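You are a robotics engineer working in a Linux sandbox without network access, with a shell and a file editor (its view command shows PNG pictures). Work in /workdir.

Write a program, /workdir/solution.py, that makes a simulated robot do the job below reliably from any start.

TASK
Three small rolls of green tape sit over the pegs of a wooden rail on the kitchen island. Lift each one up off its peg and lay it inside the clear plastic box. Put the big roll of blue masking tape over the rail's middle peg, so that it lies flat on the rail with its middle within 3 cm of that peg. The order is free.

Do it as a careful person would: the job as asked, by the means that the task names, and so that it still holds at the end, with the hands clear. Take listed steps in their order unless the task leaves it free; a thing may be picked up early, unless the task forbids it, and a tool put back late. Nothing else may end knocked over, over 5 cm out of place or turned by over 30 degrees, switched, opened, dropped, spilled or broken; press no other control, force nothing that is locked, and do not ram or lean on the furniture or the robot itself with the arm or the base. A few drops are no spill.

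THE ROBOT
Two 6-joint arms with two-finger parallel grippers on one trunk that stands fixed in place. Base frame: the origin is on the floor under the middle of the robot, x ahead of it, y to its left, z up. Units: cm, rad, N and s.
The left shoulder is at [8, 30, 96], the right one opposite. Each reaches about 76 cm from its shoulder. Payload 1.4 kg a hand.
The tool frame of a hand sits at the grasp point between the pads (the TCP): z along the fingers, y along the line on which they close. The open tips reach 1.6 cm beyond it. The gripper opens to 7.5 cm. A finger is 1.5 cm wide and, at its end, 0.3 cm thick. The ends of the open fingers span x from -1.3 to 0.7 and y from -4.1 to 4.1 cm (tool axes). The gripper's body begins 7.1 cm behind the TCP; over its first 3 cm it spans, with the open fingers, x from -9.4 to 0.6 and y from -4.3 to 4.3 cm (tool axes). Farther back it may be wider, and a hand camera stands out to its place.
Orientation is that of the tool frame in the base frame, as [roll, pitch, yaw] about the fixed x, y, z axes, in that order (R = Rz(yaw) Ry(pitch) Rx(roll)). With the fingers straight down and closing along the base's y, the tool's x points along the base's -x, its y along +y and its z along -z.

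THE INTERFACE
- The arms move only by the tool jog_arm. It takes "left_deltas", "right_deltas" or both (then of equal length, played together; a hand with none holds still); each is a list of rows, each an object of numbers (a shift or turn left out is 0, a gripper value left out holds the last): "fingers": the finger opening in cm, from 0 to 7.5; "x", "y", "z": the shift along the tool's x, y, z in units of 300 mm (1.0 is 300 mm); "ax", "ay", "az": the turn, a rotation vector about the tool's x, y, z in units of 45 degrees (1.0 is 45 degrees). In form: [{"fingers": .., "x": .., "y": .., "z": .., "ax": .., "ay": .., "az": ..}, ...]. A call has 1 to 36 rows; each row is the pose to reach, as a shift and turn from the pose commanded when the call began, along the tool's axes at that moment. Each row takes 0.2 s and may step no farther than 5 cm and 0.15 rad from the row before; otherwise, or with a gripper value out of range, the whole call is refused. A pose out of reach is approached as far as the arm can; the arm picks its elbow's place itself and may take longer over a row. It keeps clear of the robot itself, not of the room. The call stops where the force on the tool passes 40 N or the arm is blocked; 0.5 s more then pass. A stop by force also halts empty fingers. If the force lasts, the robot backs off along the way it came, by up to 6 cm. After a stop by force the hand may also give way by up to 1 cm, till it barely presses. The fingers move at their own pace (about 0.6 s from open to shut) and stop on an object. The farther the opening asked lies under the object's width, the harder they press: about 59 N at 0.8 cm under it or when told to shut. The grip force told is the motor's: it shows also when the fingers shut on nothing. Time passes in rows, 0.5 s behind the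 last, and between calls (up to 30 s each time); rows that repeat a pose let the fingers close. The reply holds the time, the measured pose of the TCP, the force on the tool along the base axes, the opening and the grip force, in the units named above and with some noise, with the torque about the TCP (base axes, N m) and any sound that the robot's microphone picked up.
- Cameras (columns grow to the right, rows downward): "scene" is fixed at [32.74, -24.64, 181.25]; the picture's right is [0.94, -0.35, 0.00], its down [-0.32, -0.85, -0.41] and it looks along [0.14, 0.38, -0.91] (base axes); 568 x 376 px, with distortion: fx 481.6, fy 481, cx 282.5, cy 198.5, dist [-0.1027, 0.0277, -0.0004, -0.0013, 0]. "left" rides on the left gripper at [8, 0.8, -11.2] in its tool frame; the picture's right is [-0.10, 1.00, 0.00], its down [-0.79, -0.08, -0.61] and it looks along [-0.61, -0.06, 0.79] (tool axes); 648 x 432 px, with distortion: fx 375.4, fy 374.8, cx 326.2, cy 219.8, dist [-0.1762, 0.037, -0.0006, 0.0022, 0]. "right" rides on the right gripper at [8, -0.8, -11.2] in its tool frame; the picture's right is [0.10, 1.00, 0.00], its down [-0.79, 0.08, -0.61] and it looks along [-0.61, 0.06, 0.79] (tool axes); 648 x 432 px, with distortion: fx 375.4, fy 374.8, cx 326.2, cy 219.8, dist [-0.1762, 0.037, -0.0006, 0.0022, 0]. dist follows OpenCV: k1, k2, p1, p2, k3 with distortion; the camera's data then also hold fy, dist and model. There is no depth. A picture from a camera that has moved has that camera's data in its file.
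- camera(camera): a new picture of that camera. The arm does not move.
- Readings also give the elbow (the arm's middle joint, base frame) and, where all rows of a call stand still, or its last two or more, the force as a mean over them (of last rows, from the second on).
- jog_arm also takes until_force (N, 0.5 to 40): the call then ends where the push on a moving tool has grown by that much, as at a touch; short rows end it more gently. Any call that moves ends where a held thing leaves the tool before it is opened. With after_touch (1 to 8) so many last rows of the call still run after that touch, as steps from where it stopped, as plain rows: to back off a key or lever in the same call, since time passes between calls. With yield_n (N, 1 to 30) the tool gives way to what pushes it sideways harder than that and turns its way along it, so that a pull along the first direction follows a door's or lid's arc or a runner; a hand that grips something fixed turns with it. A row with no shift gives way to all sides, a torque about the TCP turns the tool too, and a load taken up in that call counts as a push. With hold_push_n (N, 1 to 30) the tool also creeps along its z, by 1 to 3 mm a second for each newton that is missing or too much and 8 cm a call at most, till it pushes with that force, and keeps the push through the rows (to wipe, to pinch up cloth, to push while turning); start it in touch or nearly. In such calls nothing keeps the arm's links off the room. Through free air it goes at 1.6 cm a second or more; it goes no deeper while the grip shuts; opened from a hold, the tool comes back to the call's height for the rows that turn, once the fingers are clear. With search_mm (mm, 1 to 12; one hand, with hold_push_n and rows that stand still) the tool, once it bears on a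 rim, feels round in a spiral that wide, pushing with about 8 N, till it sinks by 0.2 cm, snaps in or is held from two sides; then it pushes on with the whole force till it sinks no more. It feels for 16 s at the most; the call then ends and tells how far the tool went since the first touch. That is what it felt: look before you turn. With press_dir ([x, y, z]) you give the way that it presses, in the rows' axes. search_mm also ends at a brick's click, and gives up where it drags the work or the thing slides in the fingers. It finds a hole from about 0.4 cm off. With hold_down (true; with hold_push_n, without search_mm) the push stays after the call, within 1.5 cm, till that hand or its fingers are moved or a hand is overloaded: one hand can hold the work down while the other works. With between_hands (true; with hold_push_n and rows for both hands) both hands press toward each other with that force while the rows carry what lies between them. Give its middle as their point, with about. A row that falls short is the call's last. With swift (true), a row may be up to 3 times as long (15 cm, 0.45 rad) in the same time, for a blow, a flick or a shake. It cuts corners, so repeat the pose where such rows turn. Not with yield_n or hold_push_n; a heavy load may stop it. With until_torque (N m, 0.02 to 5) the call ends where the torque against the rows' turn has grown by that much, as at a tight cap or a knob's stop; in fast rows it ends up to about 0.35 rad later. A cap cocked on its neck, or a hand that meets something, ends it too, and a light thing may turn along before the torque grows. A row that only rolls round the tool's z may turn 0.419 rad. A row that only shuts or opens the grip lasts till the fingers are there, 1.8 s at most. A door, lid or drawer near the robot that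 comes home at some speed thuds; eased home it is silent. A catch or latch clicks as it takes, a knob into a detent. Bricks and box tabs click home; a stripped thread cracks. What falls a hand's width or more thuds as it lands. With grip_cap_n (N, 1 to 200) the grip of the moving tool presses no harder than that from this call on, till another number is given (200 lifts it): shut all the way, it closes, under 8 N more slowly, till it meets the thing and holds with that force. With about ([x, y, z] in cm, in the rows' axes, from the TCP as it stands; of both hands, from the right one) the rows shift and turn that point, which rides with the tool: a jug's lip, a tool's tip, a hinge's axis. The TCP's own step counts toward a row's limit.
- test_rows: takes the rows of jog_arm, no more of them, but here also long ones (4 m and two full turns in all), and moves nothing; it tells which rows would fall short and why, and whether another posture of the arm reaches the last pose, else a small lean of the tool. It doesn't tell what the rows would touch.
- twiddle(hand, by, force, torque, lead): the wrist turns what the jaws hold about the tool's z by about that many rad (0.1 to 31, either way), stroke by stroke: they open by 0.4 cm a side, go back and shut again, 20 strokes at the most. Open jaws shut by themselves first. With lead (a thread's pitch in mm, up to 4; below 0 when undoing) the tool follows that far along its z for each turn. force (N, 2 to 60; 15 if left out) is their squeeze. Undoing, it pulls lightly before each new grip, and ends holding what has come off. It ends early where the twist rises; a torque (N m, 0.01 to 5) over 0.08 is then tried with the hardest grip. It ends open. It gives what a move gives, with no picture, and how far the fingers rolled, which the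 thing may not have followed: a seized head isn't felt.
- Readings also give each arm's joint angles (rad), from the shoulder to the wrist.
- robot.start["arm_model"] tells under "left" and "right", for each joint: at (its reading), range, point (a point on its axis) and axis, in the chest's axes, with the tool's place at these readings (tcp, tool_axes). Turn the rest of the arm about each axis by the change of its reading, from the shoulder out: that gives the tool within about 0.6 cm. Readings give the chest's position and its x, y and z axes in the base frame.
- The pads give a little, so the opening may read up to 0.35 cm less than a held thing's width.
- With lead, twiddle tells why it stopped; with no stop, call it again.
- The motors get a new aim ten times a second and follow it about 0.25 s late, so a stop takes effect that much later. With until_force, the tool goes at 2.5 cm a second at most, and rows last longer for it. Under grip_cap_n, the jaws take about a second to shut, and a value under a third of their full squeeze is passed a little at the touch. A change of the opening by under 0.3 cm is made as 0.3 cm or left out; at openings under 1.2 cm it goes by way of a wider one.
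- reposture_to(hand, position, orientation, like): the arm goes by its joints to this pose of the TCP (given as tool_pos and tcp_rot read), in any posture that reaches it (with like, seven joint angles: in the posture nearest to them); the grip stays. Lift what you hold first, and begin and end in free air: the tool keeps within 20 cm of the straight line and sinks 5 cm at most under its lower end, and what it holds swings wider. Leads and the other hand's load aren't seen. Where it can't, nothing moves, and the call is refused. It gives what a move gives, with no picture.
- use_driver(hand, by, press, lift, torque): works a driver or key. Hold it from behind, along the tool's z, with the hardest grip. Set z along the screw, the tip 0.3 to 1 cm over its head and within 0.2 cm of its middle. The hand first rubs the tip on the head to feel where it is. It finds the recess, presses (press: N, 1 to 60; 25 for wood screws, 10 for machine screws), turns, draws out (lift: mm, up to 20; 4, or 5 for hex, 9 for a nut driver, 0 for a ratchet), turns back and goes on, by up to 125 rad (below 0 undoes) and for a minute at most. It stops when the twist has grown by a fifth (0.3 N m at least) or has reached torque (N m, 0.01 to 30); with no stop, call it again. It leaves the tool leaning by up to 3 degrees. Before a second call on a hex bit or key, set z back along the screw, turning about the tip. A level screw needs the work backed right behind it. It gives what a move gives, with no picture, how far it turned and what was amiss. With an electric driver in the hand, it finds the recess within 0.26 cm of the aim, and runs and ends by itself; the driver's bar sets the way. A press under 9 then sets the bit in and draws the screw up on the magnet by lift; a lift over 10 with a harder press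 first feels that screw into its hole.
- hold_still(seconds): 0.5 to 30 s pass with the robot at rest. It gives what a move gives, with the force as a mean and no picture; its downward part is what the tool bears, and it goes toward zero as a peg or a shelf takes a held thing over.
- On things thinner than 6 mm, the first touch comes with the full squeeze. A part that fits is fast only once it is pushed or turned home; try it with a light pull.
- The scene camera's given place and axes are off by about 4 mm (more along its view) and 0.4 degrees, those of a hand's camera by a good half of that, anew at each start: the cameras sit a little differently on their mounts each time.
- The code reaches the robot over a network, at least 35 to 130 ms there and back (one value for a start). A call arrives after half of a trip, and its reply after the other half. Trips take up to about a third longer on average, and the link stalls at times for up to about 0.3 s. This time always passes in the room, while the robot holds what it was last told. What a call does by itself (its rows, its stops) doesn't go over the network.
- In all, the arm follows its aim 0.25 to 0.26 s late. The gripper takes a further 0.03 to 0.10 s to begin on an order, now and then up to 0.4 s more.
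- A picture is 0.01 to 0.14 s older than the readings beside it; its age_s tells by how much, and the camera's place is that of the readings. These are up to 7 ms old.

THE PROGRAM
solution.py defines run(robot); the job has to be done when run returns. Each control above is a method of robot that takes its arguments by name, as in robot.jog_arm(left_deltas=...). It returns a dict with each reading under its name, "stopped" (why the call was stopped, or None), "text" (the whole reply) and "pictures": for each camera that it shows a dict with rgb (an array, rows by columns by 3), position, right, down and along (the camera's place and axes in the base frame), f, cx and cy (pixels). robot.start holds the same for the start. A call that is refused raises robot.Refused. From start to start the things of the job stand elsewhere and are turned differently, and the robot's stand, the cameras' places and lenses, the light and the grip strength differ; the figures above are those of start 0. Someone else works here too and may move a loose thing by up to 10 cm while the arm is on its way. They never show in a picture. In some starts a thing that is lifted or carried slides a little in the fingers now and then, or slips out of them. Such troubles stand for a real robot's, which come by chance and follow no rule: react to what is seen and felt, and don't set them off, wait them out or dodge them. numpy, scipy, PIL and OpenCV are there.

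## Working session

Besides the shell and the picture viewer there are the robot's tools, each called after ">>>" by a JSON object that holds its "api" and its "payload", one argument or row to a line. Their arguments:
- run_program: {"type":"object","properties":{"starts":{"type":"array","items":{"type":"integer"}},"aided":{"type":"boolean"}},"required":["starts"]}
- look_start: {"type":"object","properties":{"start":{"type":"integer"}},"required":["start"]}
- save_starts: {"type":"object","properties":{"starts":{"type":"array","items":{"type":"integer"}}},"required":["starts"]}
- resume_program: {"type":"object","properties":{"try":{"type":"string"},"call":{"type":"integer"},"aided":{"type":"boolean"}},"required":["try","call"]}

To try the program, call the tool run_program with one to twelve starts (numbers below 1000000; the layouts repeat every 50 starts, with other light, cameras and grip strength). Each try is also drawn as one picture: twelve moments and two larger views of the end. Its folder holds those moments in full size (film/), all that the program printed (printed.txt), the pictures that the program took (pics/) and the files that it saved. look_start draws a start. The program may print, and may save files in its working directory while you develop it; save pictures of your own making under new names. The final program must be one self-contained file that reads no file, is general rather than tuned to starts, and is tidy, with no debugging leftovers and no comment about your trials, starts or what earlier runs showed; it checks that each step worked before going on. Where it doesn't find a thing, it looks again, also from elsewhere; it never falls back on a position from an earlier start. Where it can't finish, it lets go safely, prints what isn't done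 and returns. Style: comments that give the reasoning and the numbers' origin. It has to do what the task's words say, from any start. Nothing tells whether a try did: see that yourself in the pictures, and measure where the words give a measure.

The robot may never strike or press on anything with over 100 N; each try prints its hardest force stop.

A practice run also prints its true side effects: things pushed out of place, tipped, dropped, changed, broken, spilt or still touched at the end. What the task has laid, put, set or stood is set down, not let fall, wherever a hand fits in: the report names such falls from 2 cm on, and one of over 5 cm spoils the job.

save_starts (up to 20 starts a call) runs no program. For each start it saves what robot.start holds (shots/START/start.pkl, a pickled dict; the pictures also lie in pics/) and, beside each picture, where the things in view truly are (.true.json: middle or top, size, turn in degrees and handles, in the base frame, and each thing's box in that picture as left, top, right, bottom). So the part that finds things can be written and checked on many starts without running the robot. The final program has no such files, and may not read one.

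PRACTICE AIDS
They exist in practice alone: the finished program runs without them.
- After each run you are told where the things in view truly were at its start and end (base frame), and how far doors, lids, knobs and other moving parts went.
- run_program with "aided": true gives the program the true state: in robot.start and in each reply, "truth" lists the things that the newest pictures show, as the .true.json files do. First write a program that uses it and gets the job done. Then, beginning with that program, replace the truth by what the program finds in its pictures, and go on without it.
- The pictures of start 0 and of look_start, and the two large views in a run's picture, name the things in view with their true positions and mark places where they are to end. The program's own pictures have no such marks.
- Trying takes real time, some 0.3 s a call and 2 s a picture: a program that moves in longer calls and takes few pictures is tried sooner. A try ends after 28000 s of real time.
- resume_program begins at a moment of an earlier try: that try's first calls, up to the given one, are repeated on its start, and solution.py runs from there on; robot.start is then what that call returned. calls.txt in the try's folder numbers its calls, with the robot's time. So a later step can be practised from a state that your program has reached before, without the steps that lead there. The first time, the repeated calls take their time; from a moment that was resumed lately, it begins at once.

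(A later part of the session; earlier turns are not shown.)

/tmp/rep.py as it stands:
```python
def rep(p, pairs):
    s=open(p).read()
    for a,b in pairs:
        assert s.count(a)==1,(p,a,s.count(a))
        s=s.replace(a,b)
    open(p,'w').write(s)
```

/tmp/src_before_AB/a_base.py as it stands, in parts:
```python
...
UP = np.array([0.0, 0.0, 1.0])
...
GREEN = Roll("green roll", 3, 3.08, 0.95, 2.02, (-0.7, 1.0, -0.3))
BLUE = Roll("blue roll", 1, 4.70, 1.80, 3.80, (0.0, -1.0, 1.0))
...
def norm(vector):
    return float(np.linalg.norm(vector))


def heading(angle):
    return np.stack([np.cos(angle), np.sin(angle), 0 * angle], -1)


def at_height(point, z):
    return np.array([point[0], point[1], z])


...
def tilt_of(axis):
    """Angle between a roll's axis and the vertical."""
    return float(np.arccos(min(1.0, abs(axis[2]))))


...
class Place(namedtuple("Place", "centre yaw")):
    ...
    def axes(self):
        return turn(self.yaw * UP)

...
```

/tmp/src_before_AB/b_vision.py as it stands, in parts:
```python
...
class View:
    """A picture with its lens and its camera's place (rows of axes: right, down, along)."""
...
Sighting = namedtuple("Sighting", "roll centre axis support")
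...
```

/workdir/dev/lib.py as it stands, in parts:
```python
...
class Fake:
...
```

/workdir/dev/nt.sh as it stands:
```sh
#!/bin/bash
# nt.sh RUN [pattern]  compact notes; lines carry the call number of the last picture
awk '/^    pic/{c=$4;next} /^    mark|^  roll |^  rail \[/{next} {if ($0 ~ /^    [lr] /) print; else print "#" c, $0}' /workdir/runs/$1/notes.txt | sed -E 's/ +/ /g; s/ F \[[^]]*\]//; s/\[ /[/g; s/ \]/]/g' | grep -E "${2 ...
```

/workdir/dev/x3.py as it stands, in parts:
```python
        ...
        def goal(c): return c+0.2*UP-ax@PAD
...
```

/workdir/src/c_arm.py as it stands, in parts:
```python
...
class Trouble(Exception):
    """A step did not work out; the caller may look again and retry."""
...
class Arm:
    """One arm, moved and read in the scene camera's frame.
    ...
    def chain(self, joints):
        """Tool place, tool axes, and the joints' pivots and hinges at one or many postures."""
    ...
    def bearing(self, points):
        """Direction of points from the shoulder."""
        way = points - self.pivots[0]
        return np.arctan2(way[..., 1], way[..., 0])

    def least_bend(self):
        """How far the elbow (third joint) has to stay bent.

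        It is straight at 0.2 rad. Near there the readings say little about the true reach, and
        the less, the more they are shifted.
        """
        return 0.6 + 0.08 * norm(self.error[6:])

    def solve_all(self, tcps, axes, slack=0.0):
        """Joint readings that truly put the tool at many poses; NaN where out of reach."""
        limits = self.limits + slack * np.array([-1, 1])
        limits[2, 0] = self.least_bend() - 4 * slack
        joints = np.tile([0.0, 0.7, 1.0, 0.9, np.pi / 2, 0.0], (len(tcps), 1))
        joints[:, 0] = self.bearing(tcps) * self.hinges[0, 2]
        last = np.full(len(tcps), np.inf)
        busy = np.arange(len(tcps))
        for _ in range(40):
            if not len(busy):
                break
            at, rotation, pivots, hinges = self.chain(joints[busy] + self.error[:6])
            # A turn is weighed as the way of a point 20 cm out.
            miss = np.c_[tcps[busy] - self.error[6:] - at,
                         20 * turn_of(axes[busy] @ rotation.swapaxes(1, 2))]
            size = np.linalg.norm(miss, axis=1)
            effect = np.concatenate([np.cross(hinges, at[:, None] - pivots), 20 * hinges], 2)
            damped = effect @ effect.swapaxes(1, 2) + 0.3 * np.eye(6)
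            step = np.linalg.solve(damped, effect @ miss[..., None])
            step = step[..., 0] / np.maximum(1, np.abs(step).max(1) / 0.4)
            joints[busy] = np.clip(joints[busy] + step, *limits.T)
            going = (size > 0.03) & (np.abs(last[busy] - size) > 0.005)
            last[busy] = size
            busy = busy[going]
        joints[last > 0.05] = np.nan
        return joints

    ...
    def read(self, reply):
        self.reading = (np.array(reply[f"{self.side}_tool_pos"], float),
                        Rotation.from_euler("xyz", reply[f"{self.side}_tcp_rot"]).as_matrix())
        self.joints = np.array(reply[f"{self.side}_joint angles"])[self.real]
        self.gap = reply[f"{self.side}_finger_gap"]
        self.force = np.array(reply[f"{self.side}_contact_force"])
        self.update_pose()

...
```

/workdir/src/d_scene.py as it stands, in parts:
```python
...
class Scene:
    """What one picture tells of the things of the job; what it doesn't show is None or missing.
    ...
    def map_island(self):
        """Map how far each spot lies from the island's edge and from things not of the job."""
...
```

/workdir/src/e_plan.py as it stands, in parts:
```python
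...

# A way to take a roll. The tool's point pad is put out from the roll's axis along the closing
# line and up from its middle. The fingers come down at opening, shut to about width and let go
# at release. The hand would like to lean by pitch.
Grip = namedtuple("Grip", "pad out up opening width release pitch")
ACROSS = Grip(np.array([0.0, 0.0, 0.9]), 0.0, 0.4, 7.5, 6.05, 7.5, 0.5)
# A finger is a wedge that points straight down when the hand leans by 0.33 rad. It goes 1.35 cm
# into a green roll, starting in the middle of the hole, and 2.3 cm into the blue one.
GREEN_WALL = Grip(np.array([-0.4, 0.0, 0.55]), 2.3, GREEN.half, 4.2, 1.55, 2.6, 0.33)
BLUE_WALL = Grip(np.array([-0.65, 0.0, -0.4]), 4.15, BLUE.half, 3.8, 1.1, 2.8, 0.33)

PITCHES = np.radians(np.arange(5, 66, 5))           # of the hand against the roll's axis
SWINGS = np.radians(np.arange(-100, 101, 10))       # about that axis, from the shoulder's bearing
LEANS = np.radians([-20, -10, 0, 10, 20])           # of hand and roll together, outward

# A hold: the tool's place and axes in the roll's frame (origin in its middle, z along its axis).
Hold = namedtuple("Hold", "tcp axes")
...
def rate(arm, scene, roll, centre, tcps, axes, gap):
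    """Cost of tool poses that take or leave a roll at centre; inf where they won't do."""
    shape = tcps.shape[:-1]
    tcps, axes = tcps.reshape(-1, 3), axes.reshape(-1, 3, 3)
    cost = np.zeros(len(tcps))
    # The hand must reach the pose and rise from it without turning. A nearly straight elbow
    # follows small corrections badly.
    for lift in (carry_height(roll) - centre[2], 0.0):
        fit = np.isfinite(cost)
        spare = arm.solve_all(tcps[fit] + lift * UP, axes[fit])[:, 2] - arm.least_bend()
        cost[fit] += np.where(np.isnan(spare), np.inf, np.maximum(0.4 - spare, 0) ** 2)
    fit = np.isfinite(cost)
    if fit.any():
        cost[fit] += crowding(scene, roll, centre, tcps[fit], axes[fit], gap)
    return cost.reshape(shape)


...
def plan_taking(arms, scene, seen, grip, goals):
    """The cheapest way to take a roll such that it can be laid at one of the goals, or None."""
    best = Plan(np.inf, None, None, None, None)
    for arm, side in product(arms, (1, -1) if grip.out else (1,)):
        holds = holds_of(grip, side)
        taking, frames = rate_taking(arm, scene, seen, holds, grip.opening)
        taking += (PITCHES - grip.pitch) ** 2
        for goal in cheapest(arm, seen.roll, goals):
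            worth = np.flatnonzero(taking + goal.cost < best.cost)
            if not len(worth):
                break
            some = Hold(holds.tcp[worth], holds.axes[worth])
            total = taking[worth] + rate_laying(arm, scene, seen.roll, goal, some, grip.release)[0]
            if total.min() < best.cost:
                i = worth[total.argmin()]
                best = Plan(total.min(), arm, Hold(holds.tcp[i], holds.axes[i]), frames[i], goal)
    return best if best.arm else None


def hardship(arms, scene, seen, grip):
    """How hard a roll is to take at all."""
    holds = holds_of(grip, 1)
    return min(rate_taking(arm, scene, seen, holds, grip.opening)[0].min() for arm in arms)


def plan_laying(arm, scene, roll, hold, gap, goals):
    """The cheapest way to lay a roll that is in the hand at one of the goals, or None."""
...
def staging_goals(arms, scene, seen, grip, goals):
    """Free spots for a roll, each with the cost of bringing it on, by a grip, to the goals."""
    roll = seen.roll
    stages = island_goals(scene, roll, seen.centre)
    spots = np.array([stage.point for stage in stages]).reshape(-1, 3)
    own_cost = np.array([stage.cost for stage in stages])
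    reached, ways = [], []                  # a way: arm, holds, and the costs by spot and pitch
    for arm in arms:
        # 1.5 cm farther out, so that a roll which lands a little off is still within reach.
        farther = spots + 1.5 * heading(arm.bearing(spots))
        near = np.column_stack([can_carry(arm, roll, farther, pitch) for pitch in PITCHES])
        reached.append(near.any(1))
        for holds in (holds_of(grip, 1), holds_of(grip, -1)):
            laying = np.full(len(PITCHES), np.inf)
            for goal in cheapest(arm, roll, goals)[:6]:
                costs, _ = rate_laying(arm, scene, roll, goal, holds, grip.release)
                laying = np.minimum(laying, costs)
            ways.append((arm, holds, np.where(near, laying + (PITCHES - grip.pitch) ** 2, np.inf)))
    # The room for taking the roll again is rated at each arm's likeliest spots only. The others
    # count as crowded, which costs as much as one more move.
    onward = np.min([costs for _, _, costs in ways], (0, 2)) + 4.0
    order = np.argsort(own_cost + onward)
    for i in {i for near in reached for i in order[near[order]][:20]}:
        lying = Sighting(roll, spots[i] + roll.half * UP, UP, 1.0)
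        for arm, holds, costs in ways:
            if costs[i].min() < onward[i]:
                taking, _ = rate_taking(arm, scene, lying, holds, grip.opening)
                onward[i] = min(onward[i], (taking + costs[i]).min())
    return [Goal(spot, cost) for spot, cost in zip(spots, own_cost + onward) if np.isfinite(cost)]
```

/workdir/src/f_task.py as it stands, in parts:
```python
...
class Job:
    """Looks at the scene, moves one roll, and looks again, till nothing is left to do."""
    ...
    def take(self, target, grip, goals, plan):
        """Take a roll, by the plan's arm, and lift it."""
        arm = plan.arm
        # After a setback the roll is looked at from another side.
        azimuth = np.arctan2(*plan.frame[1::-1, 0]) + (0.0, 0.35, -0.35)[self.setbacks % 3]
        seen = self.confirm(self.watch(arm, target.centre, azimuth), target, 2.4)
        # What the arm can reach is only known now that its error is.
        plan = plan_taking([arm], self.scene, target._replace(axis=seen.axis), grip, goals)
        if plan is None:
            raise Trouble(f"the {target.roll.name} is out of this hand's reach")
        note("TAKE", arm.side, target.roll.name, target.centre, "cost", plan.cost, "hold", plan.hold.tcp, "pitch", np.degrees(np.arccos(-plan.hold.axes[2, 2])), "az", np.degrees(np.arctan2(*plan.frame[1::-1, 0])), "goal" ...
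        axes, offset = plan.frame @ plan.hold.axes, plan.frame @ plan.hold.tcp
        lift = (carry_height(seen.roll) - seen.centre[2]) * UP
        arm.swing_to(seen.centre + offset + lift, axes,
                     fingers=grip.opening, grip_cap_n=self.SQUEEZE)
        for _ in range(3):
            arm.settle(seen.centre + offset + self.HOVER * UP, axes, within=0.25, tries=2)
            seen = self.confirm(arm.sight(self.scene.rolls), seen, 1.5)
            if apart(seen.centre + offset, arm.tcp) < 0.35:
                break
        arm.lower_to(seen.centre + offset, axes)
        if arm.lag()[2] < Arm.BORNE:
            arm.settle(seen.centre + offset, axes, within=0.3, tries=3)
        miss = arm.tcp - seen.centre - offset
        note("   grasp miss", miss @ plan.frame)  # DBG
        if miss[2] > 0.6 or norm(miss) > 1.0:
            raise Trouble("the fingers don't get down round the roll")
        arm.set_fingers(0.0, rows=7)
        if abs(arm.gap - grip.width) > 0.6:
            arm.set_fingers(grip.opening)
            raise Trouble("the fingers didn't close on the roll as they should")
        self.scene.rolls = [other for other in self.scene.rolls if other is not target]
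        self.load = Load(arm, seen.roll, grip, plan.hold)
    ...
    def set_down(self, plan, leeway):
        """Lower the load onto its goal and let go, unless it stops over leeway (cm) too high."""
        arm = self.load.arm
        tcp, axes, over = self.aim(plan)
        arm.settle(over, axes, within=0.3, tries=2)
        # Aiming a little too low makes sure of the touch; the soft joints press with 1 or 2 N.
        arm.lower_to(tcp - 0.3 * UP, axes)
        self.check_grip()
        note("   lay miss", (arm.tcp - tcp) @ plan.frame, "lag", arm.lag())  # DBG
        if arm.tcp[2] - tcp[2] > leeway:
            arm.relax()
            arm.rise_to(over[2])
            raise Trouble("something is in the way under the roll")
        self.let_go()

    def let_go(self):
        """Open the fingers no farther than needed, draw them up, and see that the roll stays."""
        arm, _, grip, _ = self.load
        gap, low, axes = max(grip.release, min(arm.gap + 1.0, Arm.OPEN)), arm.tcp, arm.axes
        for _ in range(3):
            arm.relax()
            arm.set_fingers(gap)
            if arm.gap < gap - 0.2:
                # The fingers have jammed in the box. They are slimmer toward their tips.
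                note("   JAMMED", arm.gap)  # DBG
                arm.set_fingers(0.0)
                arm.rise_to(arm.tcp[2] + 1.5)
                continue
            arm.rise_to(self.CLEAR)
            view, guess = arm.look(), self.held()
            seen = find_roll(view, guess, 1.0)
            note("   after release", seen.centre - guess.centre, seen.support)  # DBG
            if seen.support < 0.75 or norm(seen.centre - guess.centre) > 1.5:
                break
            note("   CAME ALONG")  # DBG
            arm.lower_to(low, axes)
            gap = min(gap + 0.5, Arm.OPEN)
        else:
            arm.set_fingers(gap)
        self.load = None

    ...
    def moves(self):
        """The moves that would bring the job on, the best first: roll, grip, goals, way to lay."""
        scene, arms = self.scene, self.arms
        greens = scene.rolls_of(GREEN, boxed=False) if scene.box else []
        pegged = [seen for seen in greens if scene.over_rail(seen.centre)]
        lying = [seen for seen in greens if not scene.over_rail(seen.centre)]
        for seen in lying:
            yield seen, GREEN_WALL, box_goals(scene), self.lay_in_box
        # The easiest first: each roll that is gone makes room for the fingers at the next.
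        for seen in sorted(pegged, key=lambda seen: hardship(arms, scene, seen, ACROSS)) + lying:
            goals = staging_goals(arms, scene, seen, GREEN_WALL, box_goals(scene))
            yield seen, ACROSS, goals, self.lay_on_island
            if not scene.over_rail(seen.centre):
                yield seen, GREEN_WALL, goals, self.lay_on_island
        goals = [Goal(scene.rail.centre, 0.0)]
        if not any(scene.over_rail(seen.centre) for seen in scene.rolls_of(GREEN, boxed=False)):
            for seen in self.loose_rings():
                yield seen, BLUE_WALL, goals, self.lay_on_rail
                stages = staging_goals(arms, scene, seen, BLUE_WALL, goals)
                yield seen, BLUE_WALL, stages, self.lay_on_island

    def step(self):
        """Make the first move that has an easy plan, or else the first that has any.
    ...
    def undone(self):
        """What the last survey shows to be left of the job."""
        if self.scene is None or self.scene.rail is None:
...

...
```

```bash
cd /workdir; for s in 40 10 47 39 18 2; do echo "== $s"; dev/nt.sh 029_start$s 'miss|TROUBLE|JAM|CAME|after release|SHORT|!!' | cut -c1-120 | awk '{printf "%s ; ", $0} END{print ""}' | sed 's/grasp miss/G/g; s/lay miss/L/g; s/after release/R/g'; done; python3 - <<'EOF'
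import glob,re,numpy as np
for f in sorted(glob.glob('/workdir/runs/029_*/notes.txt')):
    L=[l for l in open(f) if 'learn' in l]
    n=np.array([float(l.split()[1]) for l in L]); print(f[14:26],len(n),np.percentile(n,[50,90,100]),re.sub(' +',' ',L[-1][L[-1].index(']')+1:]).strip())
EOF
```

```text
== 40
#13 G [0.03 -0.01 -0.19] ; #23 L [0.12 -0.05 -0.18] lag [0.02 0.07 0.64] ; #35 R [0. 0. 0.] 0.00 ; #46 G [0.14 -0.01 -0.02] ; #59 L [0.8 0.16 -0.] lag [0.49 0.43 1.64] ; #77 R [0. 0. 0.] 0.00 ; #91 G [-0.06 -0.08 -0.19] ; #101 L [0.77 -0.07 0.09] lag [0.64 -0.44 1.63] ; #115 R [0. 0. 0.] 0.00 ; #126 G [0.06 0. -0.07] ; #140 L [0.82 0.03 0.11] lag [0.68 0.28 1.86] ; #155 R [0. 0. 0.] 0.00 ; #166 G [0.05 -0.01 -0.12] ; #175 L [0.51 -0.04 0.08] lag [0.49 -0.22 1.67] ; #188 R [0. 0. 0.] 0.00 ; #199 G [0.03 0.03 -0.05] ; #212 L [0.11 -0.11 -0.04] lag [0.1 -0.05 1.84] ; #228 R [0. 0. 0.] 0.00 ; #240 G [-0.03 -0.01 0.02] ; #251 L [0.77 0.03 -0.03] lag [0.45 -0.1 1.83] ; #267 R [0. 0. 0.] 0.00 ; 
== 10
#13 G [0.13 -0.02 -0.24] ; #22 L [0.39 -0.2 0.18] lag [0.2 -0.16 1.77] ; #35 R [0. 0. 0.] 0.00 ; #46 G [-0.08 -0.02 -0.22] ; #58 L [0.1 -0.24 -0.07] lag [0.09 0.07 1.73] ; #75 R [0. 0. 0.] 0.00 ; #87 G [0.06 0.1 -0.26] ; #96 L [0.56 0.2 0.03] lag [0.51 0.3 1.66] ; #111 R [0. 0. 0.] 0.00 ; #125 G [0.04 -0.03 -0.2] ; #140 L [0.05 -0.1 -0.1] lag [0.1 -0.01 1.66] ; #155 R [0. 0. 0.] 0.00 ; #166 G [0.01 -0.06 0.06] ; #177 L [0.72 -0.05 -0.01] lag [0.54 0.26 1.76] ; #192 R [0. 0. 0.] 0.00 ; #202 G [0. 0.01 0.02] ; #214 L [0.11 -0.15 0.06] lag [0.07 -0.05 1.87] ; #228 R [0. 0. 0.] 0.00 ; #239 G [-0.02 -0.04 -0.15] ; #249 L [0.52 -0.09 -0.15] lag [0.04 0.07 1.08] ; #265 R [0. 0. 0.] 0.00 ; 
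== 47
#13 G [0.11 0.11 -0.25] ; #23 L [0.61 0.22 -0.08] lag [0.56 -0.26 1.8] ; #40 R [2.57 -3.72 -1.02] 0.30 ; #50 G [0.01 -0.07 -0.04] ; #50 !! stopped in row 15 (right hand): the held thing left the tool; the commanded pose is now the measured one ;  r 18 at [46.6 13.41 97.59] lag [0.11 -0.15 -1.97] gap 0.00 stopped in row 15 (right hand): the held thing left the tool ; #58 TROUBLE the roll has slipped out of the fingers ; #69 G [0. 0.03 -0.12] ; #83 L [0.42 -0.13 0.44] lag [0.3 -1.08 2.93] ; #96 R [0. 0. 0.] 0.00 ; #108 G [-0.15 -0.02 -0.19] ; #118 L [0.09 -0.09 -0.17] lag [0.04 0.07 0.54] ; #130 R [0. 0. 0.] 0.00 ; #141 TROUBLE the green roll isn't where it was expected ; #154 G [0.05 0.02 -0.08] ; #171 L [0.08 0.03 0.01] lag [-0. 0.19 1.63] ; #185 R [0. 0. 0.] 0.00 ; #196 G [0.11 -0.02 -0.02] ; #205 L [-0.05 -0.05 -0.18] lag [-0.14 0.17 0.32] ; #217 R [0. 0. 0.] 0.00 ; #229 G [0.11 0. 0.18] ; #245 L [0.17 0.03 -0.11] lag [0.15 0.1 1.69] ; #260 R [0. 0. 0.] 0.00 ; #272 G [0.01 0.05 0.15] ; #283 L [0.25 -0. 0.05] lag [0.01 0.22 1.74] ; #297 R [-0.09 0.23 -0.54] 0.40 ; 
== 39
#13 G [0.16 -0.08 -0.21] ; #23 L [0.63 0.3 -0.07] lag [0.55 -0.27 1.72] ; #40 R [2.59 -4.08 -1.28] 0.19 ; #51 G [-0.15 -0.03 -0.11] ; #51 !! stopped in row 12 (right hand): the held thing left the tool; the commanded pose is now the measured one ;  r 18 at [46.25 12.76 94.77] lag [0.06 -0.12 -3.8] gap 0.00 stopped in row 12 (right hand): the held thing left the tool ; #59 TROUBLE the roll has slipped out of the fingers ; #70 G [0.12 -0.05 -0.08] ; #83 L [0.13 -0.1 -0.15] lag [0.13 0.05 0.58] ; #93 R [0. 0. 0.] 0.00 ; #104 G [-0.01 -0.14 -0.03] ; #115 L [0.01 -0.07 -0.38] lag [-0.03 0.04 0.18] ; #126 R [0. 0. 0.] 0.00 ; #139 G [-0.14 -0.08 -0.25] ; #155 L [0.19 0.04 0.2] lag [0. 0.19 1.96] ; #168 R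 [0. 0. 0.] 0.00 ; #179 G [-0.5 -0. -0.22] ; #192 L [0.84 0.28 -0.11] lag [0.63 -0.38 1.74] ; #208 R [0. 0. 0.] 0.00 ; #219 G [0.07 -0.05 -0.13] ; #232 L [0.26 0.15 0.12] lag [0.17 -0.06 1.6] ; #244 R [0. 0. 0.] 0.00 ; #255 G [-0.07 0. 0.05] ; #266 L [0.08 0.17 -0.18] lag [-0.29 -0.02 -0.14] ; #277 R [-0.76 0.48 -1.08] 0.13 ; 
== 18
#13 G [0. -0.04 -0.3] ; #25 L [0.9 0.14 -0.09] lag [0.82 -0.22 1.78] ; #42 R [0. 0. 0.] 0.00 ; #53 G [0.06 -0. 0.15] ; #65 L [0.24 -0.12 -0.01] lag [0.06 -0.03 1.89] ; #79 R [3.14 -0.72 -0.74] 0.11 ; #94 G [-0.07 -0.11 -0.03] ; #103 L [0.7 0.06 -0.01] lag [0.64 0.06 1.74] ; #120 R [0. 0. 0.] 0.00 ; #131 G [0. -0.01 0.08] ; #144 L [0.04 0.04 -0.16] lag [-0.01 0.13 1.44] ; #161 R [0. 0. 0.] 0.00 ; #176 G [-0.06 -0.03 -0.1] ; #187 L [0.61 -0. -0.05] lag [0.54 0.08 1.28] ; #202 R [0. 0. 0.] 0.00 ; #212 G [-0.06 -0. 0.05] ; #224 L [0.11 0.07 -0.07] lag [0.01 0.21 1.8] ; #239 R [0. 0. 0.] 0.00 ; #250 G [0.1 -0.03 0.09] ; #261 L [0.48 0.03 0.1] lag [0.17 -0.02 1.9] ; #275 R [-0. -0.21 -1.66] 0.31 ; 
== 2
#14 G [-0.02 -0.04 -0.07] ; #24 L [0.74 -0.12 -0.03] lag [0.62 -0.1 1.67] ; #40 R [0. 0. 0.] 0.00 ; #51 G [0.1 -0.08 -0.09] ; #68 L [-0.01 -0.17 -0.23] lag [0.06 -0.06 1.18] ; #83 R [0. 0. 0.] 0.00 ; #90 TROUBLE the green roll is out of this hand's reach ; #101 G [0.04 -0.02 -0.1] ; #113 L [0.88 -0.01 0.02] lag [0.79 -0.03 1.66] ; #130 R [0. 0. 0.] 0.00 ; #141 TROUBLE the green roll isn't where it was expected ; #154 G [0.04 0.03 -0.22] ; #172 L [-0.06 0.05 -0.21] lag [-0.2 0.16 -0.12] ; #184 R [0. 0. 0.] 0.00 ; #196 G [-0.09 -0.03 0.08] ; #204 L [0.04 -0.01 -0.19] lag [-0.07 0.02 0.61] ; #217 R [0. 0. 0.] 0.00 ; #227 G [0.03 0.03 0.02] ; #239 L [0.14 -0.34 0.19] lag [-0.06 -0.24 1.97] ; #252 R [0. 0. 0.] 0.00 ; #265 G [0.12 -0.06 0.06] ; #276 L [0.16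 0.05 0.37] lag [0.71 -0.11 3.06] ; #290 R [0.45 -0.47 -0.73] 0.36 ; 
029_start10/ 23 [0.59 1.38 1.61] [-0.31 0.75 -0.24 1.82 -0.41 1.81] [ 0.75 -0.82 0.22]
029_start18/ 24 [0.715 1.274 2.51 ] [-0.21 0.27 0.07 -1.47 -1.44 1.08] [0.48 0.57 0.46]
029_start2/n 25 [1.    1.716 2.01 ] [-0.29 0.26 0.41 2.31 2.3 4.18] [ 0.59 -0.41 0.21]
029_start39/ 22 [0.94  1.795 2.27 ] [ 0.34 0.96 0.04 1.52 1.36 -2.34] [0.53 1.12 0.36]
029_start40/ 22 [0.955 1.357 1.95 ] [-0.62 0.41 0.01 0.31 -2.54 -2.07] [-0.06 0.57 0.35]
029_start47/ 25 [0.72  1.214 1.48 ] [-1.1 0.87 -0.18 5. -0.43 -2.08] [ 1.32 0.67 -0.01]
```

```bash
cd /workdir && dev/nt.sh 029_start47 | awk '/^#4[0-9] TAKE/{p=1} /^#69/{p=0} p' | cut -c1-230; dev/nt.sh 029_start39 | awk '/^#4[0-9] TAKE/{p=1} /^#70/{p=0} p' | cut -c1-230; grep -l "held thing left" runs/*/notes.txt | while read f; do r=$(basename $(dirname $f)); dev/nt.sh $r 'TAKE|LAY|!! stopped' | grep -B1 'held thing' | grep -v '^--' | sed -E 's/cost.*pitch/pitch/; s/the commanded.*//; s/goal.*//' | tr '\n' ' ' | sed "s/^/$r /"; echo; done
```

```text
#46 TAKE right green roll [48.49 11.91 89.8] cost 1.78 hold [-0.67 2.3 1.06] pitch 45.00 az 34.60 goal [46.04 -17.51 89.2]
 r 22 at [46.75 13.26 99.75] lag [0.12 -0.14 0.47] gap 4.20 
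 r 12 at [46.57 13.43 94.22] lag [0.11 -0.02 0.25] gap 4.20 
#50 learn 1.31 [0.99] [-0.32 0.39 0.25 5.33 -0.34 -1.71] [2.06 0.35 -0.22]
#50 confirm [48.41 11.97 89.87] [-0.07 0.1 0.03] [0. -0.] 0.86
 r 6 at [46.51 13.39 91.57] lag [0.06 -0.11 -0.24] gap 4.20 
 r 3 at [46.6 13.43 90.89] lag [0.15 -0.07 -0.26] gap 4.20 
#50 grasp miss [0.01 -0.07 -0.04]
 r 7 at [46.63 13.52 90.94] lag [0.17 0.01 -0.2] gap 1.60 
#50 !! stopped in row 15 (right hand): the held thing left the tool; the commanded pose is now the measured one
 r 18 at [46.6 13.41 97.59] lag [0.11 -0.15 -1.97] gap 0.00 stopped in row 15 (right hand): the held thing left the tool; the commanded pose is now the measured one SHORT
 r 5 at [46.57 13.33 97.99] lag [0.03 0.03 -1.35] gap 0.00 
 r 4 at [46.53 13.32 99.68] lag [0.08 0.14 -0.91] gap 0.00 
#58 TROUBLE the roll has slipped out of the fingers
 r 36 at [23.48 -45.37 106.57] lag [0.27 -0.16 0.15] gap 7.50 
 r 8 at [24.05 -45.96 104.01] lag [0.05 0.05 0.03] gap 7.50 
#61 boxes 2.05/0.97 0.92/0.46 0.97/0.51
#61 TRUTH insu [50.6, 18.1, 89.7] y-65 t0 | insu [62.0, -11.1, 93.5] y-90 t0 | insu [62.0, -3.1, 93.5] y-90 t0 | mask [44.6, 2.4, 90.6] y87 t0 | dowe [62.0, -3.1, 90.7] y-90 t0 | food [47.9, -14.7, 91.8] y57 t0 |
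 l 36 at [43.88 17.64 103.19] lag [-0.1 -0.05 0.35] gap 7.50 
 l 3 at [44.04 17.71 102.11] lag [-0.1 0.08 0.11] gap 7.50 
#65 learn 0.38 [0.99 0.98 0.99 0.99] [-0.2 0.41 0.11 1.8 -0.76 -1.21] [0.65 0.39 0.34]
#65 confirm [50.86 18.32 89.82] [-0.04 0.05 0.02] [-0.01 -0.] 0.95
#65 TAKE left green roll [50.9 18.27 89.8] cost 2.83 hold [-0.59 -2.3 1.28] pitch 25.00 az -14.65 goal [49.87 -11.65 89.2]
 l 22 at [49.6 16.08 99.75] lag [-0.11 -0.17 0.23] gap 4.20 
 l 12 at [49.71 16.24 94.45] lag [-0.06 -0.18 0.08] gap 4.20 
#46 TAKE right green roll [48.44 11.73 89.8] cost 8.27 hold [-0.67 2.3 1.06] pitch 45.00 az 44.52 goal [50.54 -18.96 89.2]
 r 24 at [46.19 12.95 99.74] lag [-0.05 0.01 0.43] gap 4.19 
 r 12 at [46.26 13.09 94.64] lag [-0.01 0.2 0.72] gap 4.19 
 r 2 at [46.24 12.91 94.12] lag [-0.02 0.17 0.51] gap 4.19 
#51 learn 0.99 [0.99] [-0.21 0.61 -0.16 -4.39 -0.16 1.08] [-2.14 0.76 0.37]
#51 confirm [48.36 11.75 89.84] [0.03 -0.02 0.05] [0. 0.] 0.97
 r 6 at [46.39 12.81 92.32] lag [0.12 0.07 0.74] gap 4.19 
 r 5 at [46.19 12.79 90.79] lag [0.04 -0.05 0.65] gap 4.19 
#51 grasp miss [-0.15 -0.03 -0.11]
 r 7 at [46.32 12.8 90.8] lag [0.17 -0.04 0.66] gap 1.79 
#51 !! stopped in row 12 (right hand): the held thing left the tool; the commanded pose is now the measured one
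 r 18 at [46.25 12.76 94.77] lag [0.06 -0.12 -3.8] gap 0.00 stopped in row 12 (right hand): the held thing left the tool; the commanded pose is now the measured one SHORT
 r 10 at [46.22 12.69 98.31] lag [-0.03 0.01 -0.99] gap 0.00 
 r 3 at [46.2 12.55 99.56] lag [0.04 -0.09 -0.64] gap 0.00 
#59 TROUBLE the roll has slipped out of the fingers
 r 36 at [23.4 -45.53 107.03] lag [0.25 -0.21 0.18] gap 7.49 
 r 8 at [23.98 -45.96 104.16] lag [-0.01 0.05 0.15] gap 7.49 
#62 boxes 2.03/0.96 0.73/0.29 0.96/0.53
#62 TRUTH insu [48.2, 11.4, 89.7] y-72 t0 | insu [62.0, -6.1, 93.5] y-90 t0 | insu [62.0, 1.9, 93.5] y-90 t0 | mask [45.8, 1.5, 90.6] y-137 t0 | dowe [62.0, 1.9, 90.7] y-90 t0 | food [47.7, -18.0, 91.8] y145 t0 |
 r 36 at [42.58 4.2 104.33] lag [-0.12 -0.21 0.5] gap 7.49 
 r 5 at [42.85 4.55 102.19] lag [-0.06 -0.03 0.18] gap 7.49 
#66 learn 0.76 [1. 0.99] [-0.24 0.59 -0.23 -4.42 0.21 1.86] [-2.36 0.73 0.55]
#66 confirm [48.33 12.51 89.77] [-0.07 0.06 -0.03] [-0. -0.01] 0.97
#66 TAKE right green roll [48.4 12.45 89.8] cost 1.89 hold [-0.68 2.3 1.] pitch 50.00 az 35.03 goal [50.54 -18.96 89.2]
 r 25 at [46.44 13.96 100.27] lag [-0. -0.03 1.] gap 4.19 
 r 14 at [46.37 13.94 94.19] lag [-0.08 -0.08 0.97] gap 4.19 
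013_start29 #36 TAKE right green roll [44.22 17.68 89.8] pitch 45.00 az 61.30  #47 !! stopped in row 10 (right hand): the held thing left the tool;  
016_start39 #210 TAKE left blue roll [45.97 2.49 90.65] pitch 50.00 az -34.54  #214 !! stopped in row 10 (left hand): the held thing left the tool;  
017_start16 #4 TAKE left green roll [56.17 22.62 93.55] pitch 30.00 az -38.38  #8 !! stopped in row 4 (left hand): the held thing left the tool;  
018_start30 #68 TAKE left green roll [57.24 8.78 93.55] pitch 40.00 az -42.49  #71 !! stopped in row 6 (left hand): the held thing left the tool;  
019_start42 #59 LAY [51.24 15.5 89.2] cost 0.15 tilt 0.00 az -17.77 #59 !! stopped in row 9 (left hand): the held thing left the tool;  
019_start47 #18 LAY [54. 0. 88.85] cost 2.08 tilt 10.00 az -42.17 #18 !! stopped in row 8 (left hand): the held thing left the tool;  #205 TAKE left green roll [52.01 11.98 89.8] pitch 45.00 az -21.40  #209 !! stopped in row 7 (left hand): the held thing left the tool;  
023_start10 #284 TAKE right blue roll [50.01 -4.92 90.65] pitch 50.00 az 29.69  #289 !! stopped in row 7 (right hand): the held thing left the tool;  
029_start39 #46 TAKE right green roll [48.44 11.73 89.8] pitch 45.00 az 44.52  #51 !! stopped in row 12 (right hand): the held thing left the tool;  
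029_start47 #46 TAKE right green roll [48.49 11.91 89.8] pitch 45.00 az 34.60  #50 !! stopped in row 15 (right hand): the held thing left the tool;  
```

```bash
cd /workdir && python3 - <<'EOF'
import glob,re,collections,numpy as np
C=collections.defaultdict(lambda:[0,0,[]]); slid=[]
for f in sorted(glob.glob('runs/01[3-9]_*/notes.txt')+glob.glob('runs/02[39]_*/notes.txt')):
    cur=None
    for l in open(f):
        if l.startswith('TAKE'):
            h=[float(x) for x in re.search(r'hold \[([^]]*)\]',l).group(1).split()]
            kind='blue' if 'blue' in l else 'wall' if abs(h[1])>1 else 'across'
            cur=(kind,int(float(re.search(r'pitch ([\d.]+)',l).group(1))))
        if 'grasp miss' in l: C[cur][0]+=1
        if 'TROUBLE the roll has slipped' in l: C[cur][1]+=1; C[cur][2].append(f[5:16])
for k in sorted(C): print(k,C[k])
EOF
```

```text
('across', 30) [4, 1, ['017_start16']]
('across', 35) [11, 0, []]
('across', 40) [24, 1, ['018_start30']]
('across', 45) [56, 0, []]
('across', 50) [39, 1, ['019_start47']]
('across', 55) [12, 0, []]
('across', 60) [27, 0, []]
('across', 65) [3, 0, []]
('blue', 30) [1, 0, []]
('blue', 35) [4, 0, []]
('blue', 40) [10, 0, []]
('blue', 45) [12, 0, []]
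('blue', 50) [26, 2, ['016_start39', '023_start10']]
('blue', 55) [8, 0, []]
('wall', 15) [3, 0, []]
('wall', 20) [21, 0, []]
('wall', 25) [51, 0, []]
('wall', 30) [36, 1, ['019_start42']]
('wall', 35) [30, 0, []]
('wall', 40) [19, 0, []]
('wall', 45) [22, 4, ['013_start29', '019_start47', '029_start39', '029_start47']]
('wall', 50) [6, 0, []]
```

```bash
cd /workdir && python3 - <<'EOF'
import glob,re,collections,numpy as np
np.set_printoptions(precision=2,suppress=True,linewidth=200)
C=collections.defaultdict(list)
def vec(s): return [float(x) for x in s.split()]
for f in sorted(glob.glob('runs/01[6-9]_*/notes.txt')+glob.glob('runs/02[39]_*/notes.txt')):
    cur=None; first=False
    for l in open(f):
        if l.startswith('TAKE'):
            h=vec(re.search(r'hold \[([^]]*)\]',l).group(1))
            kind='blue' if 'blue' in l else 'wall' if abs(h[1])>1 else 'across'
            cur=(kind,int(float(re.search(r'pitch ([\d.]+)',l).group(1)))); side=np.sign(h[1]) or 1
        if 'grasp miss' in l: first=True; miss=vec(re.search(r'\[([^]]*)\]',l).group(1))
        if first and l.strip().startswith('hold'):
            a,b=re.findall(r'\[([^]]*)\]',l); a,b=vec(a),vec(b); first=False
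            C[cur].append([a[0],a[1]*side,a[2],b[0],b[1]*side,float(l.split()[-1]),*miss])
for k in sorted(C):
    x=np.array(C[k]); print(k,len(x),'mean',x.mean(0),'sd',x.std(0))
print(np.array(C[('wall',45)]+C[('wall',50)]))
EOF
```

```text
('across', 30) 3 mean [-0.05 -0.    0.18  0.01  0.    6.    0.    0.02  0.04] sd [0.04 0.01 0.08 0.   0.   0.04 0.09 0.13 0.09]
('across', 35) 11 mean [-0.08  0.    0.11  0.   -0.    6.04  0.04 -0.03 -0.13] sd [0.09 0.04 0.29 0.   0.   0.03 0.1  0.06 0.14]
('across', 40) 24 mean [-0.12 -0.11  0.06  0.03 -0.01  5.97  0.1  -0.   -0.09] sd [0.16 0.49 0.43 0.1  0.06 0.28 0.06 0.08 0.13]
('across', 45) 50 mean [-0.04 -0.01  0.14 -0.   -0.    6.02  0.09 -0.01 -0.09] sd [0.11 0.03 0.22 0.01 0.   0.05 0.08 0.08 0.13]
('across', 50) 34 mean [ 0.1  -0.01  0.07  0.01 -0.    6.04  0.02 -0.03 -0.1 ] sd [0.2  0.04 0.22 0.03 0.01 0.06 0.13 0.08 0.12]
('across', 55) 12 mean [ 0.11 -0.01  0.16  0.   -0.    6.04  0.01 -0.   -0.09] sd [0.09 0.05 0.13 0.01 0.   0.03 0.07 0.07 0.1 ]
('across', 60) 20 mean [-0.01 -0.01  0.13 -0.   -0.    6.02  0.02 -0.04 -0.11] sd [0.26 0.07 0.23 0.02 0.01 0.06 0.12 0.09 0.13]
('across', 65) 2 mean [ 0.1   0.01  0.11 -0.01  0.01  6.05 -0.03 -0.02 -0.06] sd [0.24 0.   0.12 0.03 0.01 0.04 0.06 0.01 0.14]
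('blue', 30) 1 mean [-0.14  0.31  0.03  0.    0.01  0.95  0.    0.11  0.13] sd [0. 0. 0. 0. 0. 0. 0. 0. 0.]
('blue', 35) 4 mean [ 0.13  0.33  0.16 -0.02  0.02  1.04  0.03 -0.03 -0.01] sd [0.32 0.13 0.26 0.02 0.01 0.07 0.04 0.06 0.04]
('blue', 40) 10 mean [ 0.32  0.34  0.06 -0.02  0.01  1.12  0.04  0.02 -0.07] sd [0.23 0.12 0.15 0.02 0.02 0.07 0.09 0.08 0.09]
('blue', 45) 10 mean [ 0.27  0.24  0.13 -0.03  0.01  1.15 -0.02  0.02 -0.03] sd [0.13 0.08 0.11 0.01 0.01 0.06 0.06 0.06 0.07]
('blue', 50) 20 mean [ 0.33  0.28  0.02 -0.03  0.01  1.22  0.06  0.02 -0.04] sd [0.33 0.08 0.26 0.05 0.01 0.07 0.07 0.06 0.09]
('blue', 55) 8 mean [ 0.17  0.39 -0.04 -0.04 -0.01  1.24  0.09 -0.03  0.05] sd [0.36 0.12 0.11 0.05 0.01 0.05 0.06 0.04 0.03]
('wall', 15) 3 mean [-0.08  0.01  0.08 -0.    0.01  1.52  0.01  0.06 -0.03] sd [0.05 0.02 0.11 0.   0.   0.03 0.05 0.02 0.03]
('wall', 20) 18 mean [-0.07  0.02  0.04  0.    0.01  1.49  0.01 -0.04 -0.02] sd [0.08 0.04 0.16 0.01 0.   0.04 0.1  0.04 0.14]
('wall', 25) 49 mean [-0.09  0.04  0.04  0.    0.01  1.49  0.04 -0.01 -0.02] sd [0.06 0.05 0.16 0.01 0.01 0.04 0.09 0.07 0.11]
('wall', 30) 34 mean [-0.1   0.05  0.06 -0.    0.01  1.52  0.02  0.03 -0.01] sd [0.07 0.04 0.19 0.01 0.01 0.05 0.11 0.08 0.12]
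('wall', 35) 24 mean [-0.06  0.03 -0.07 -0.01  0.    1.53  0.04  0.04  0.04] sd [0.09 0.05 0.21 0.04 0.01 0.05 0.12 0.09 0.12]
('wall', 40) 14 mean [-0.09  0.1   0.06 -0.01 -0.    1.6   0.01  0.03 -0.05] sd [0.09 0.05 0.18 0.02 0.01 0.08 0.08 0.06 0.15]
('wall', 45) 13 mean [-0.05  0.11 -0.01 -0.05 -0.01  1.64  0.04  0.02 -0.06] sd [0.3  0.05 0.29 0.12 0.03 0.13 0.1  0.04 0.17]
('wall', 50) 6 mean [-0.05  0.12 -0.13 -0.04  0.    1.69  0.09 -0.06  0.01] sd [0.06 0.05 0.27 0.05 0.01 0.07 0.25 0.07 0.12]
[[-0.16  0.09  0.02 -0.   -0.    1.58 -0.13  0.01 -0.12]
 [-0.13  0.19  0.17 -0.01 -0.    1.73 -0.06  0.02 -0.15]
 [-0.02  0.05 -0.16  0.   -0.    1.63  0.06 -0.06  0.11]
 [-0.25  0.17  0.08  0.01 -0.    1.78  0.    0.06  0.14]
 [-0.    0.11 -0.09 -0.01 -0.01  1.58  0.26  0.08 -0.03]
 [-0.26  0.19  0.24 -0.01 -0.    1.81  0.04  0.04 -0.27]
 [-0.18  0.1   0.25 -0.1  -0.03  1.68 -0.13  0.   -0.43]
 [-0.08  0.09  0.09 -0.04 -0.01  1.59  0.04  0.01 -0.02]
 [ 0.94  0.04 -0.76 -0.46 -0.1   1.32  0.13  0.04 -0.12]
 [-0.1   0.07  0.13 -0.01 -0.    1.6   0.08  0.08 -0.07]
 [ 0.01  0.06 -0.49  0.01  0.    1.51 -0.03  0.03  0.26]
 [-0.13  0.1   0.07 -0.01  0.    1.73  0.14 -0.01 -0.02]
 [-0.23  0.2   0.3  -0.03  0.    1.73  0.06  0.   -0.07]
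 [-0.14  0.18 -0.58  0.01  0.    1.82  0.02  0.01  0.14]
 [-0.05  0.11  0.08 -0.12  0.01  1.6   0.01 -0.04 -0.18]
 [-0.09  0.07  0.05 -0.05 -0.01  1.63 -0.13 -0.05 -0.02]
 [-0.07  0.04 -0.03 -0.01 -0.    1.66 -0.1  -0.04  0.03]
 [ 0.05  0.16 -0.43  0.01  0.01  1.7   0.63 -0.2   0.17]
 [-0.02  0.16  0.12 -0.06 -0.01  1.73  0.12 -0.05 -0.08]]
```

```bash
cd /workdir && python3 - <<'EOF'
exec(open('/tmp/rep.py').read())
rep('src/e_plan.py',[
('''# at release. The hand would like to lean by pitch.
Grip = namedtuple("Grip", "pad out up opening width release pitch")
ACROSS = Grip(np.array([0.0, 0.0, 0.9]), 0.0, 0.4, 7.5, 6.05, 7.5, 0.5)
# A finger is a wedge that points straight down when the hand leans by 0.33 rad. It goes 1.35 cm
# into a green roll, starting in the middle of the hole, and 2.3 cm into the blue one.
GREEN_WALL = Grip(np.array([-0.4, 0.0, 0.55]), 2.3, GREEN.half, 4.2, 1.55, 2.6, 0.33)
BLUE_WALL = Grip(np.array([-0.65, 0.0, -0.4]), 4.15, BLUE.half, 3.8, 1.1, 2.8, 0.33)

PITCHES = np.radians(np.arange(5, 66, 5))           # of the hand against the roll's axis
SWINGS = np.radians(np.arange(-100, 101, 10))       # about that axis, from the shoulder's bearing
LEANS = np.radians([-20, -10, 0, 10, 20])           # of hand and roll together, outward
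''','''# at release. costs: how poor the grip is at each of the pitches.
Grip = namedtuple("Grip", "pad out up opening width release costs")
ACROSS = Grip(np.array([0.0, 0.0, 0.9]), 0.0, 0.4, 7.5, 6.05, 7.5, (PITCHES - 0.5) ** 2)
# A finger is a wedge that points straight down when the hand leans by 0.33 rad. It goes 2.3 cm
# into the blue roll, and 1.35 cm into a green one, starting in the middle of the hole. In that
# narrow hole, its slanted edge tends to lever the roll out from about 0.62 rad on.
BLUE_WALL = Grip(np.array([-0.65, 0.0, -0.4]), 4.15, BLUE.half, 3.8, 1.1, 2.8,
                 (PITCHES - 0.33) ** 2)
GREEN_WALL = Grip(np.array([-0.4, 0.0, 0.55]), 2.3, GREEN.half, 4.2, 1.55, 2.6,
                  (PITCHES - 0.33) ** 2 + 100 * np.maximum(PITCHES - 0.62, 0) ** 2)
'''),
('''# A way to take a roll. The tool's''','''PITCHES = np.radians(np.arange(5, 66, 5))           # of the hand against the roll's axis
SWINGS = np.radians(np.arange(-100, 101, 10))       # about that axis, from the shoulder's bearing
LEANS = np.radians([-20, -10, 0, 10, 20])           # of hand and roll together, outward

# A way to take a roll. The tool's'''),
('taking += (PITCHES - grip.pitch) ** 2','taking += grip.costs'),
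('np.where(near, laying + (PITCHES - grip.pitch) ** 2, np.inf)','np.where(near, laying + grip.costs, np.inf)'),
])
rep('src/f_task.py',[
('''        plan = plan_taking([arm], self.scene, target._replace(axis=seen.axis), grip, goals)
        if plan is None:
            raise Trouble(f"the {target.roll.name} is out of this hand's reach")
''','''        dearest = max(self.EASY, plan.cost + 1.0)
        plan = plan_taking([arm], self.scene, target._replace(axis=seen.axis), grip, goals)
        if plan is None or plan.cost > dearest:
            raise Trouble(f"the {target.roll.name} is harder to reach than it seemed")
'''),
('''        for seen in sorted(pegged, key=lambda seen: hardship(arms, scene, seen, ACROSS)) + lying:
''','''        for seen in lying + sorted(pegged, key=lambda seen: hardship(arms, scene, seen, ACROSS)):
'''),
])
EOF
cat > dev/t_job.py <<'EOF'
# offline: plays the job's choices on the saved starts, with a given shift of both arms
exec(open('/workdir/dev/lib.py').read())
class Stop(Exception): pass
def sim(i,shift):
    st=pickle.load(open(f'shots/{i}/start.pkl','rb')); job=Job(Fake(st)); sc=job.scene=Scene(View(st['pictures']['scene'])); sc.map_island()
    for a in job.arms:
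        u=np.linalg.cholesky(a.doubt); x=a.doubt[:,6]/a.doubt[6,6]*shift; a.error=x
    o=[]; box={}
    def take(target,grip,goals,plan):
        sc.rolls=[x for x in sc.rolls if x is not target]; box['p']=plan,target,grip
    def mk(kind):
        def lay(goals):
            p,t,grip=box['p']; q=plan_laying(p.arm,sc,t.roll,p.hold,grip.release,[p.goal])
            z=90.15 if kind=='B' else p.goal.point[2]+t.roll.half
            sc.rolls.append(Sighting(t.roll,at_height(p.goal.point,z),UP,1))
            if kind=='B': job.laid+=1
            o.append('%s%s%s%d/%d:%.1f%s'%(kind,p.arm.side[0],'w' if grip.out else 'a',round(np.degrees(np.arccos(-p.hold.axes[2,2]))),round(np.degrees(tilt_of(q.frame[:,2]))),p.cost,'!%d'%p.goal.cost if kind=='B' and p.goal.cost else ''))
        return lay
    job.take=take; job.lay_on_island=mk('I'); job.lay_in_box=mk('B'); job.lay_on_rail=mk('R')
    for k in range(14):
        if not job.undone(): break
        try: job.step()
        except Trouble as t: o.append('TROUBLE '+str(t)); break
    return o
for i in map(int,sys.argv[2:]):
    t0=time.time(); o=sim(i,float(sys.argv[1])); print(i,*o,'%.0fs'%(time.time()-t0),flush=True)
EOF
awk 'length>100 && !/# DBG$/' src/*.py; export OMP_NUM_THREADS=1
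(timeout 575 python3 dev/t_job.py 0 47 26 29 2 9 > /tmp/p0.txt 2>&1 & timeout 575 python3 dev/t_job.py -2 39 47 18 6 25 > /tmp/p1.txt 2>&1; wait); cat /tmp/p0.txt /tmp/p1.txt
```

```text
47 Ira45/10:1.4 Brw30/0:0.5 Ira55/20:5.3 Brw30/10:0.8 Ila60/10:2.0 Blw35/10:0.9 Rrw45/10:1.1 45s
26 Ila45/0:2.4 Brw40/10:1.2 Ira50/0:2.8 Brw30/10:0.7 Ira40/0:1.2 Brw30/0:0.1 Rrw50/0:0.4 27s
29 Ila45/0:2.5 Blw25/20:2.0 Ira55/20:3.0 Brw30/0:0.7 Ila50/0:1.3 Blw35/10:0.6 Rlw50/0:0.3 31s
2 Ila50/0:2.9 Blw20/20:1.7 Ira65/20:3.1 Brw25/0:0.4 Ila60/10:1.6 Blw30/10:0.5 Rlw55/0:1.1 29s
9 Ila60/10:2.7 Brw35/10:1.3 Ila60/10:4.3 Brw35/20:2.5 Ira60/10:1.8 Brw35/0:0.4 Rlw50/10:1.1 30s
39 Ira55/10:2.1 Brw25/0:0.1 Ira60/10:3.1 Brw25/0:0.5 Ila50/0:2.8 Blw35/20:2.3 Rlw55/0:0.9 35s
47 Ila55/10:11.4 Blw40/10:13.0!2 Ila65/20:10.1 Blw30/20:7.4!6 Ira55/20:5.6 Brw30/0:1.2 Rlw55/10:1.6 82s
18 Ila55/20:6.9 Blw25/20:5.1!2 Ila65/20:8.7 Blw30/20:5.7!4 Ira65/20:6.7 Brw40/10:2.4 Rlw55/10:1.8 70s
6 Ila60/10:5.1 Blw30/20:4.1!2 Ila60/10:5.9 Blw30/20:4.3!2 TROUBLE no move can be made 59s
25 Ila55/10:3.1 Brw35/10:1.1 Ira50/20:3.2 Brw25/0:0.7 Ira50/20:2.5 Brw30/0:0.1 Rrw50/0:0.5 28s
```

```bash
cd /workdir && python3 - <<'EOF'
exec(open('/tmp/rep.py').read())
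rep('src/c_arm.py',[
('''    def least_bend(self):
        """How far the elbow (third joint) has to stay bent.

        It is straight at 0.2 rad. Near there the readings say little about the true reach, and
        the less, the more they are shifted.
        """
        return 0.6 + 0.08 * norm(self.error[6:])
''','''    def least_bend(self, tcps):
        """The least reading of the elbow (third joint) with the tool at each of many places.

        The elbow is straight at 0.2 rad, where the arm can't correct its reach; a bend of b
        from there costs 6.5 b * b cm. It stays bent by 0.4 rad, both truly and as it is read, and
        by a little more as read where the true arm falls short of the readings.
        """
        farther = heading(self.bearing(tcps)) @ self.error[6:]
        return 0.2 + np.sqrt(0.4 ** 2 + np.maximum(farther, -0.2 * farther) / 6.5)
'''),
('''        limits = self.limits + slack * np.array([-1, 1])
        limits[2, 0] = self.least_bend() - 4 * slack
''','''        low, high = np.tile(self.limits[:, 0] - slack, (len(tcps), 1)), self.limits[:, 1] + slack
        low[:, 2] = self.least_bend(tcps) - 4 * slack
'''),
('np.clip(joints[busy] + step, *limits.T)','np.clip(joints[busy] + step, low[busy], high)'),
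])
rep('src/e_plan.py',[('[:, 2] - arm.least_bend()','[:, 2] - arm.least_bend(tcps[fit])')])
EOF
python3 - <<'EOF'
exec(open('/workdir/dev/lib.py').read())
a=Arm(Fake(pickle.load(open('/workdir/shots/6/start.pkl','rb'))),'left'); print(a.limits,a.pivots,a.hinges,a.tool)
for th in (0.2,0.4,0.6,0.8,1.0):
    p=a.chain(np.array([0,.7,th,.9,1.57,0]))[2]; print(th,norm(p[3]-p[1]))
print(np.sqrt(np.diag(a.doubt)))
EOF
awk 'length>100 && !/# DBG$/' src/*.py; export OMP_NUM_THREADS=1
(timeout 575 python3 dev/t_job.py -3 6 2 9 18 47 > /tmp/p0.txt 2>&1 & timeout 575 python3 dev/t_job.py -2 6 2 9 18 47 > /tmp/p1.txt 2>&1; wait); cat /tmp/p0.txt /tmp/p1.txt
```

```text
[[-2.51  2.95]
 [-1.47  1.99]
 [ 0.1   2.98]
 [-1.47  1.47]
 [ 0.1   3.04]
 [-1.99  1.99]] [[  6.01  30.01  91.9 ]
 [  8.01  30.    95.99]
 [ 11.68  29.98 122.13]
 [ 35.01  29.86 112.54]
 [ 39.05  29.84 105.19]
 [ 35.14  29.84 101.61]] [[ 0.    0.   -1.  ]
 [ 0.01  1.    0.  ]
 [ 0.01  1.    0.  ]
 [ 0.01  1.    0.  ]
 [ 1.   -0.01  0.01]
 [-0.01  0.01  1.  ]] (array([30.89, 29.79, 88.46]), array([[-1.  ,  0.01,  0.01],
       [ 0.01,  1.  , -0.01],
       [-0.01, -0.01, -1.  ]]))
0.2 51.61034120157396
0.4 51.45635069924122
0.6 50.78849445008543
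0.8 49.613456284017964
1.0 47.94299730798857
[0.01 0.02 0.01 0.07 0.03 0.05 1.84 1.06 0.84]
6 Ila60/10:5.1 Blw30/20:4.1!2 Ila60/10:5.9 Blw30/20:4.3!2 TROUBLE no move can be made 62s
2 Ila65/20:4.7 Blw25/20:2.4 Ila65/20:6.9 Blw30/20:4.0!2 TROUBLE no move can be made 37s
9 Ila65/20:5.3 Brw30/10:1.3 TROUBLE no move can be made 17s
18 Ila55/10:7.5 Blw30/20:6.1!2 Ila65/20:8.8 Blw30/20:5.7!4 TROUBLE no move can be made 59s
47 Ila55/10:12.0 Blw30/20:11.1!2 Ila65/20:10.1 Blw30/20:7.4!6 Ira55/20:5.6 Brw30/0:1.2 Rlw55/10:1.6 81s
6 Ila60/10:3.9 Blw25/20:2.7 Ila55/10:5.5 Blw30/20:4.2!2 TROUBLE no move can be made 49s
2 Ila60/10:3.5 Blw25/20:2.2 Ila65/20:6.6 Blw30/20:3.8!2 TROUBLE no move can be made 35s
9 Ila65/20:4.9 Brw30/10:1.1 Ila65/20:5.6 Brw30/10:1.3 Ira65/20:4.3 Brw35/0:0.3 Rlw55/10:1.6 24s
18 Ila50/10:6.2 Blw30/20:5.0!2 Ira65/20:5.8 Brw40/10:2.0 Ila65/20:3.9 Blw35/10:0.9 Rlw50/10:1.5 50s
47 Ila50/10:10.8 Blw40/10:12.4!2 Ira50/20:4.4 Brw30/0:0.9 Ila65/20:4.9 Blw30/20:2.3 Rlw55/10:1.6 69s
```

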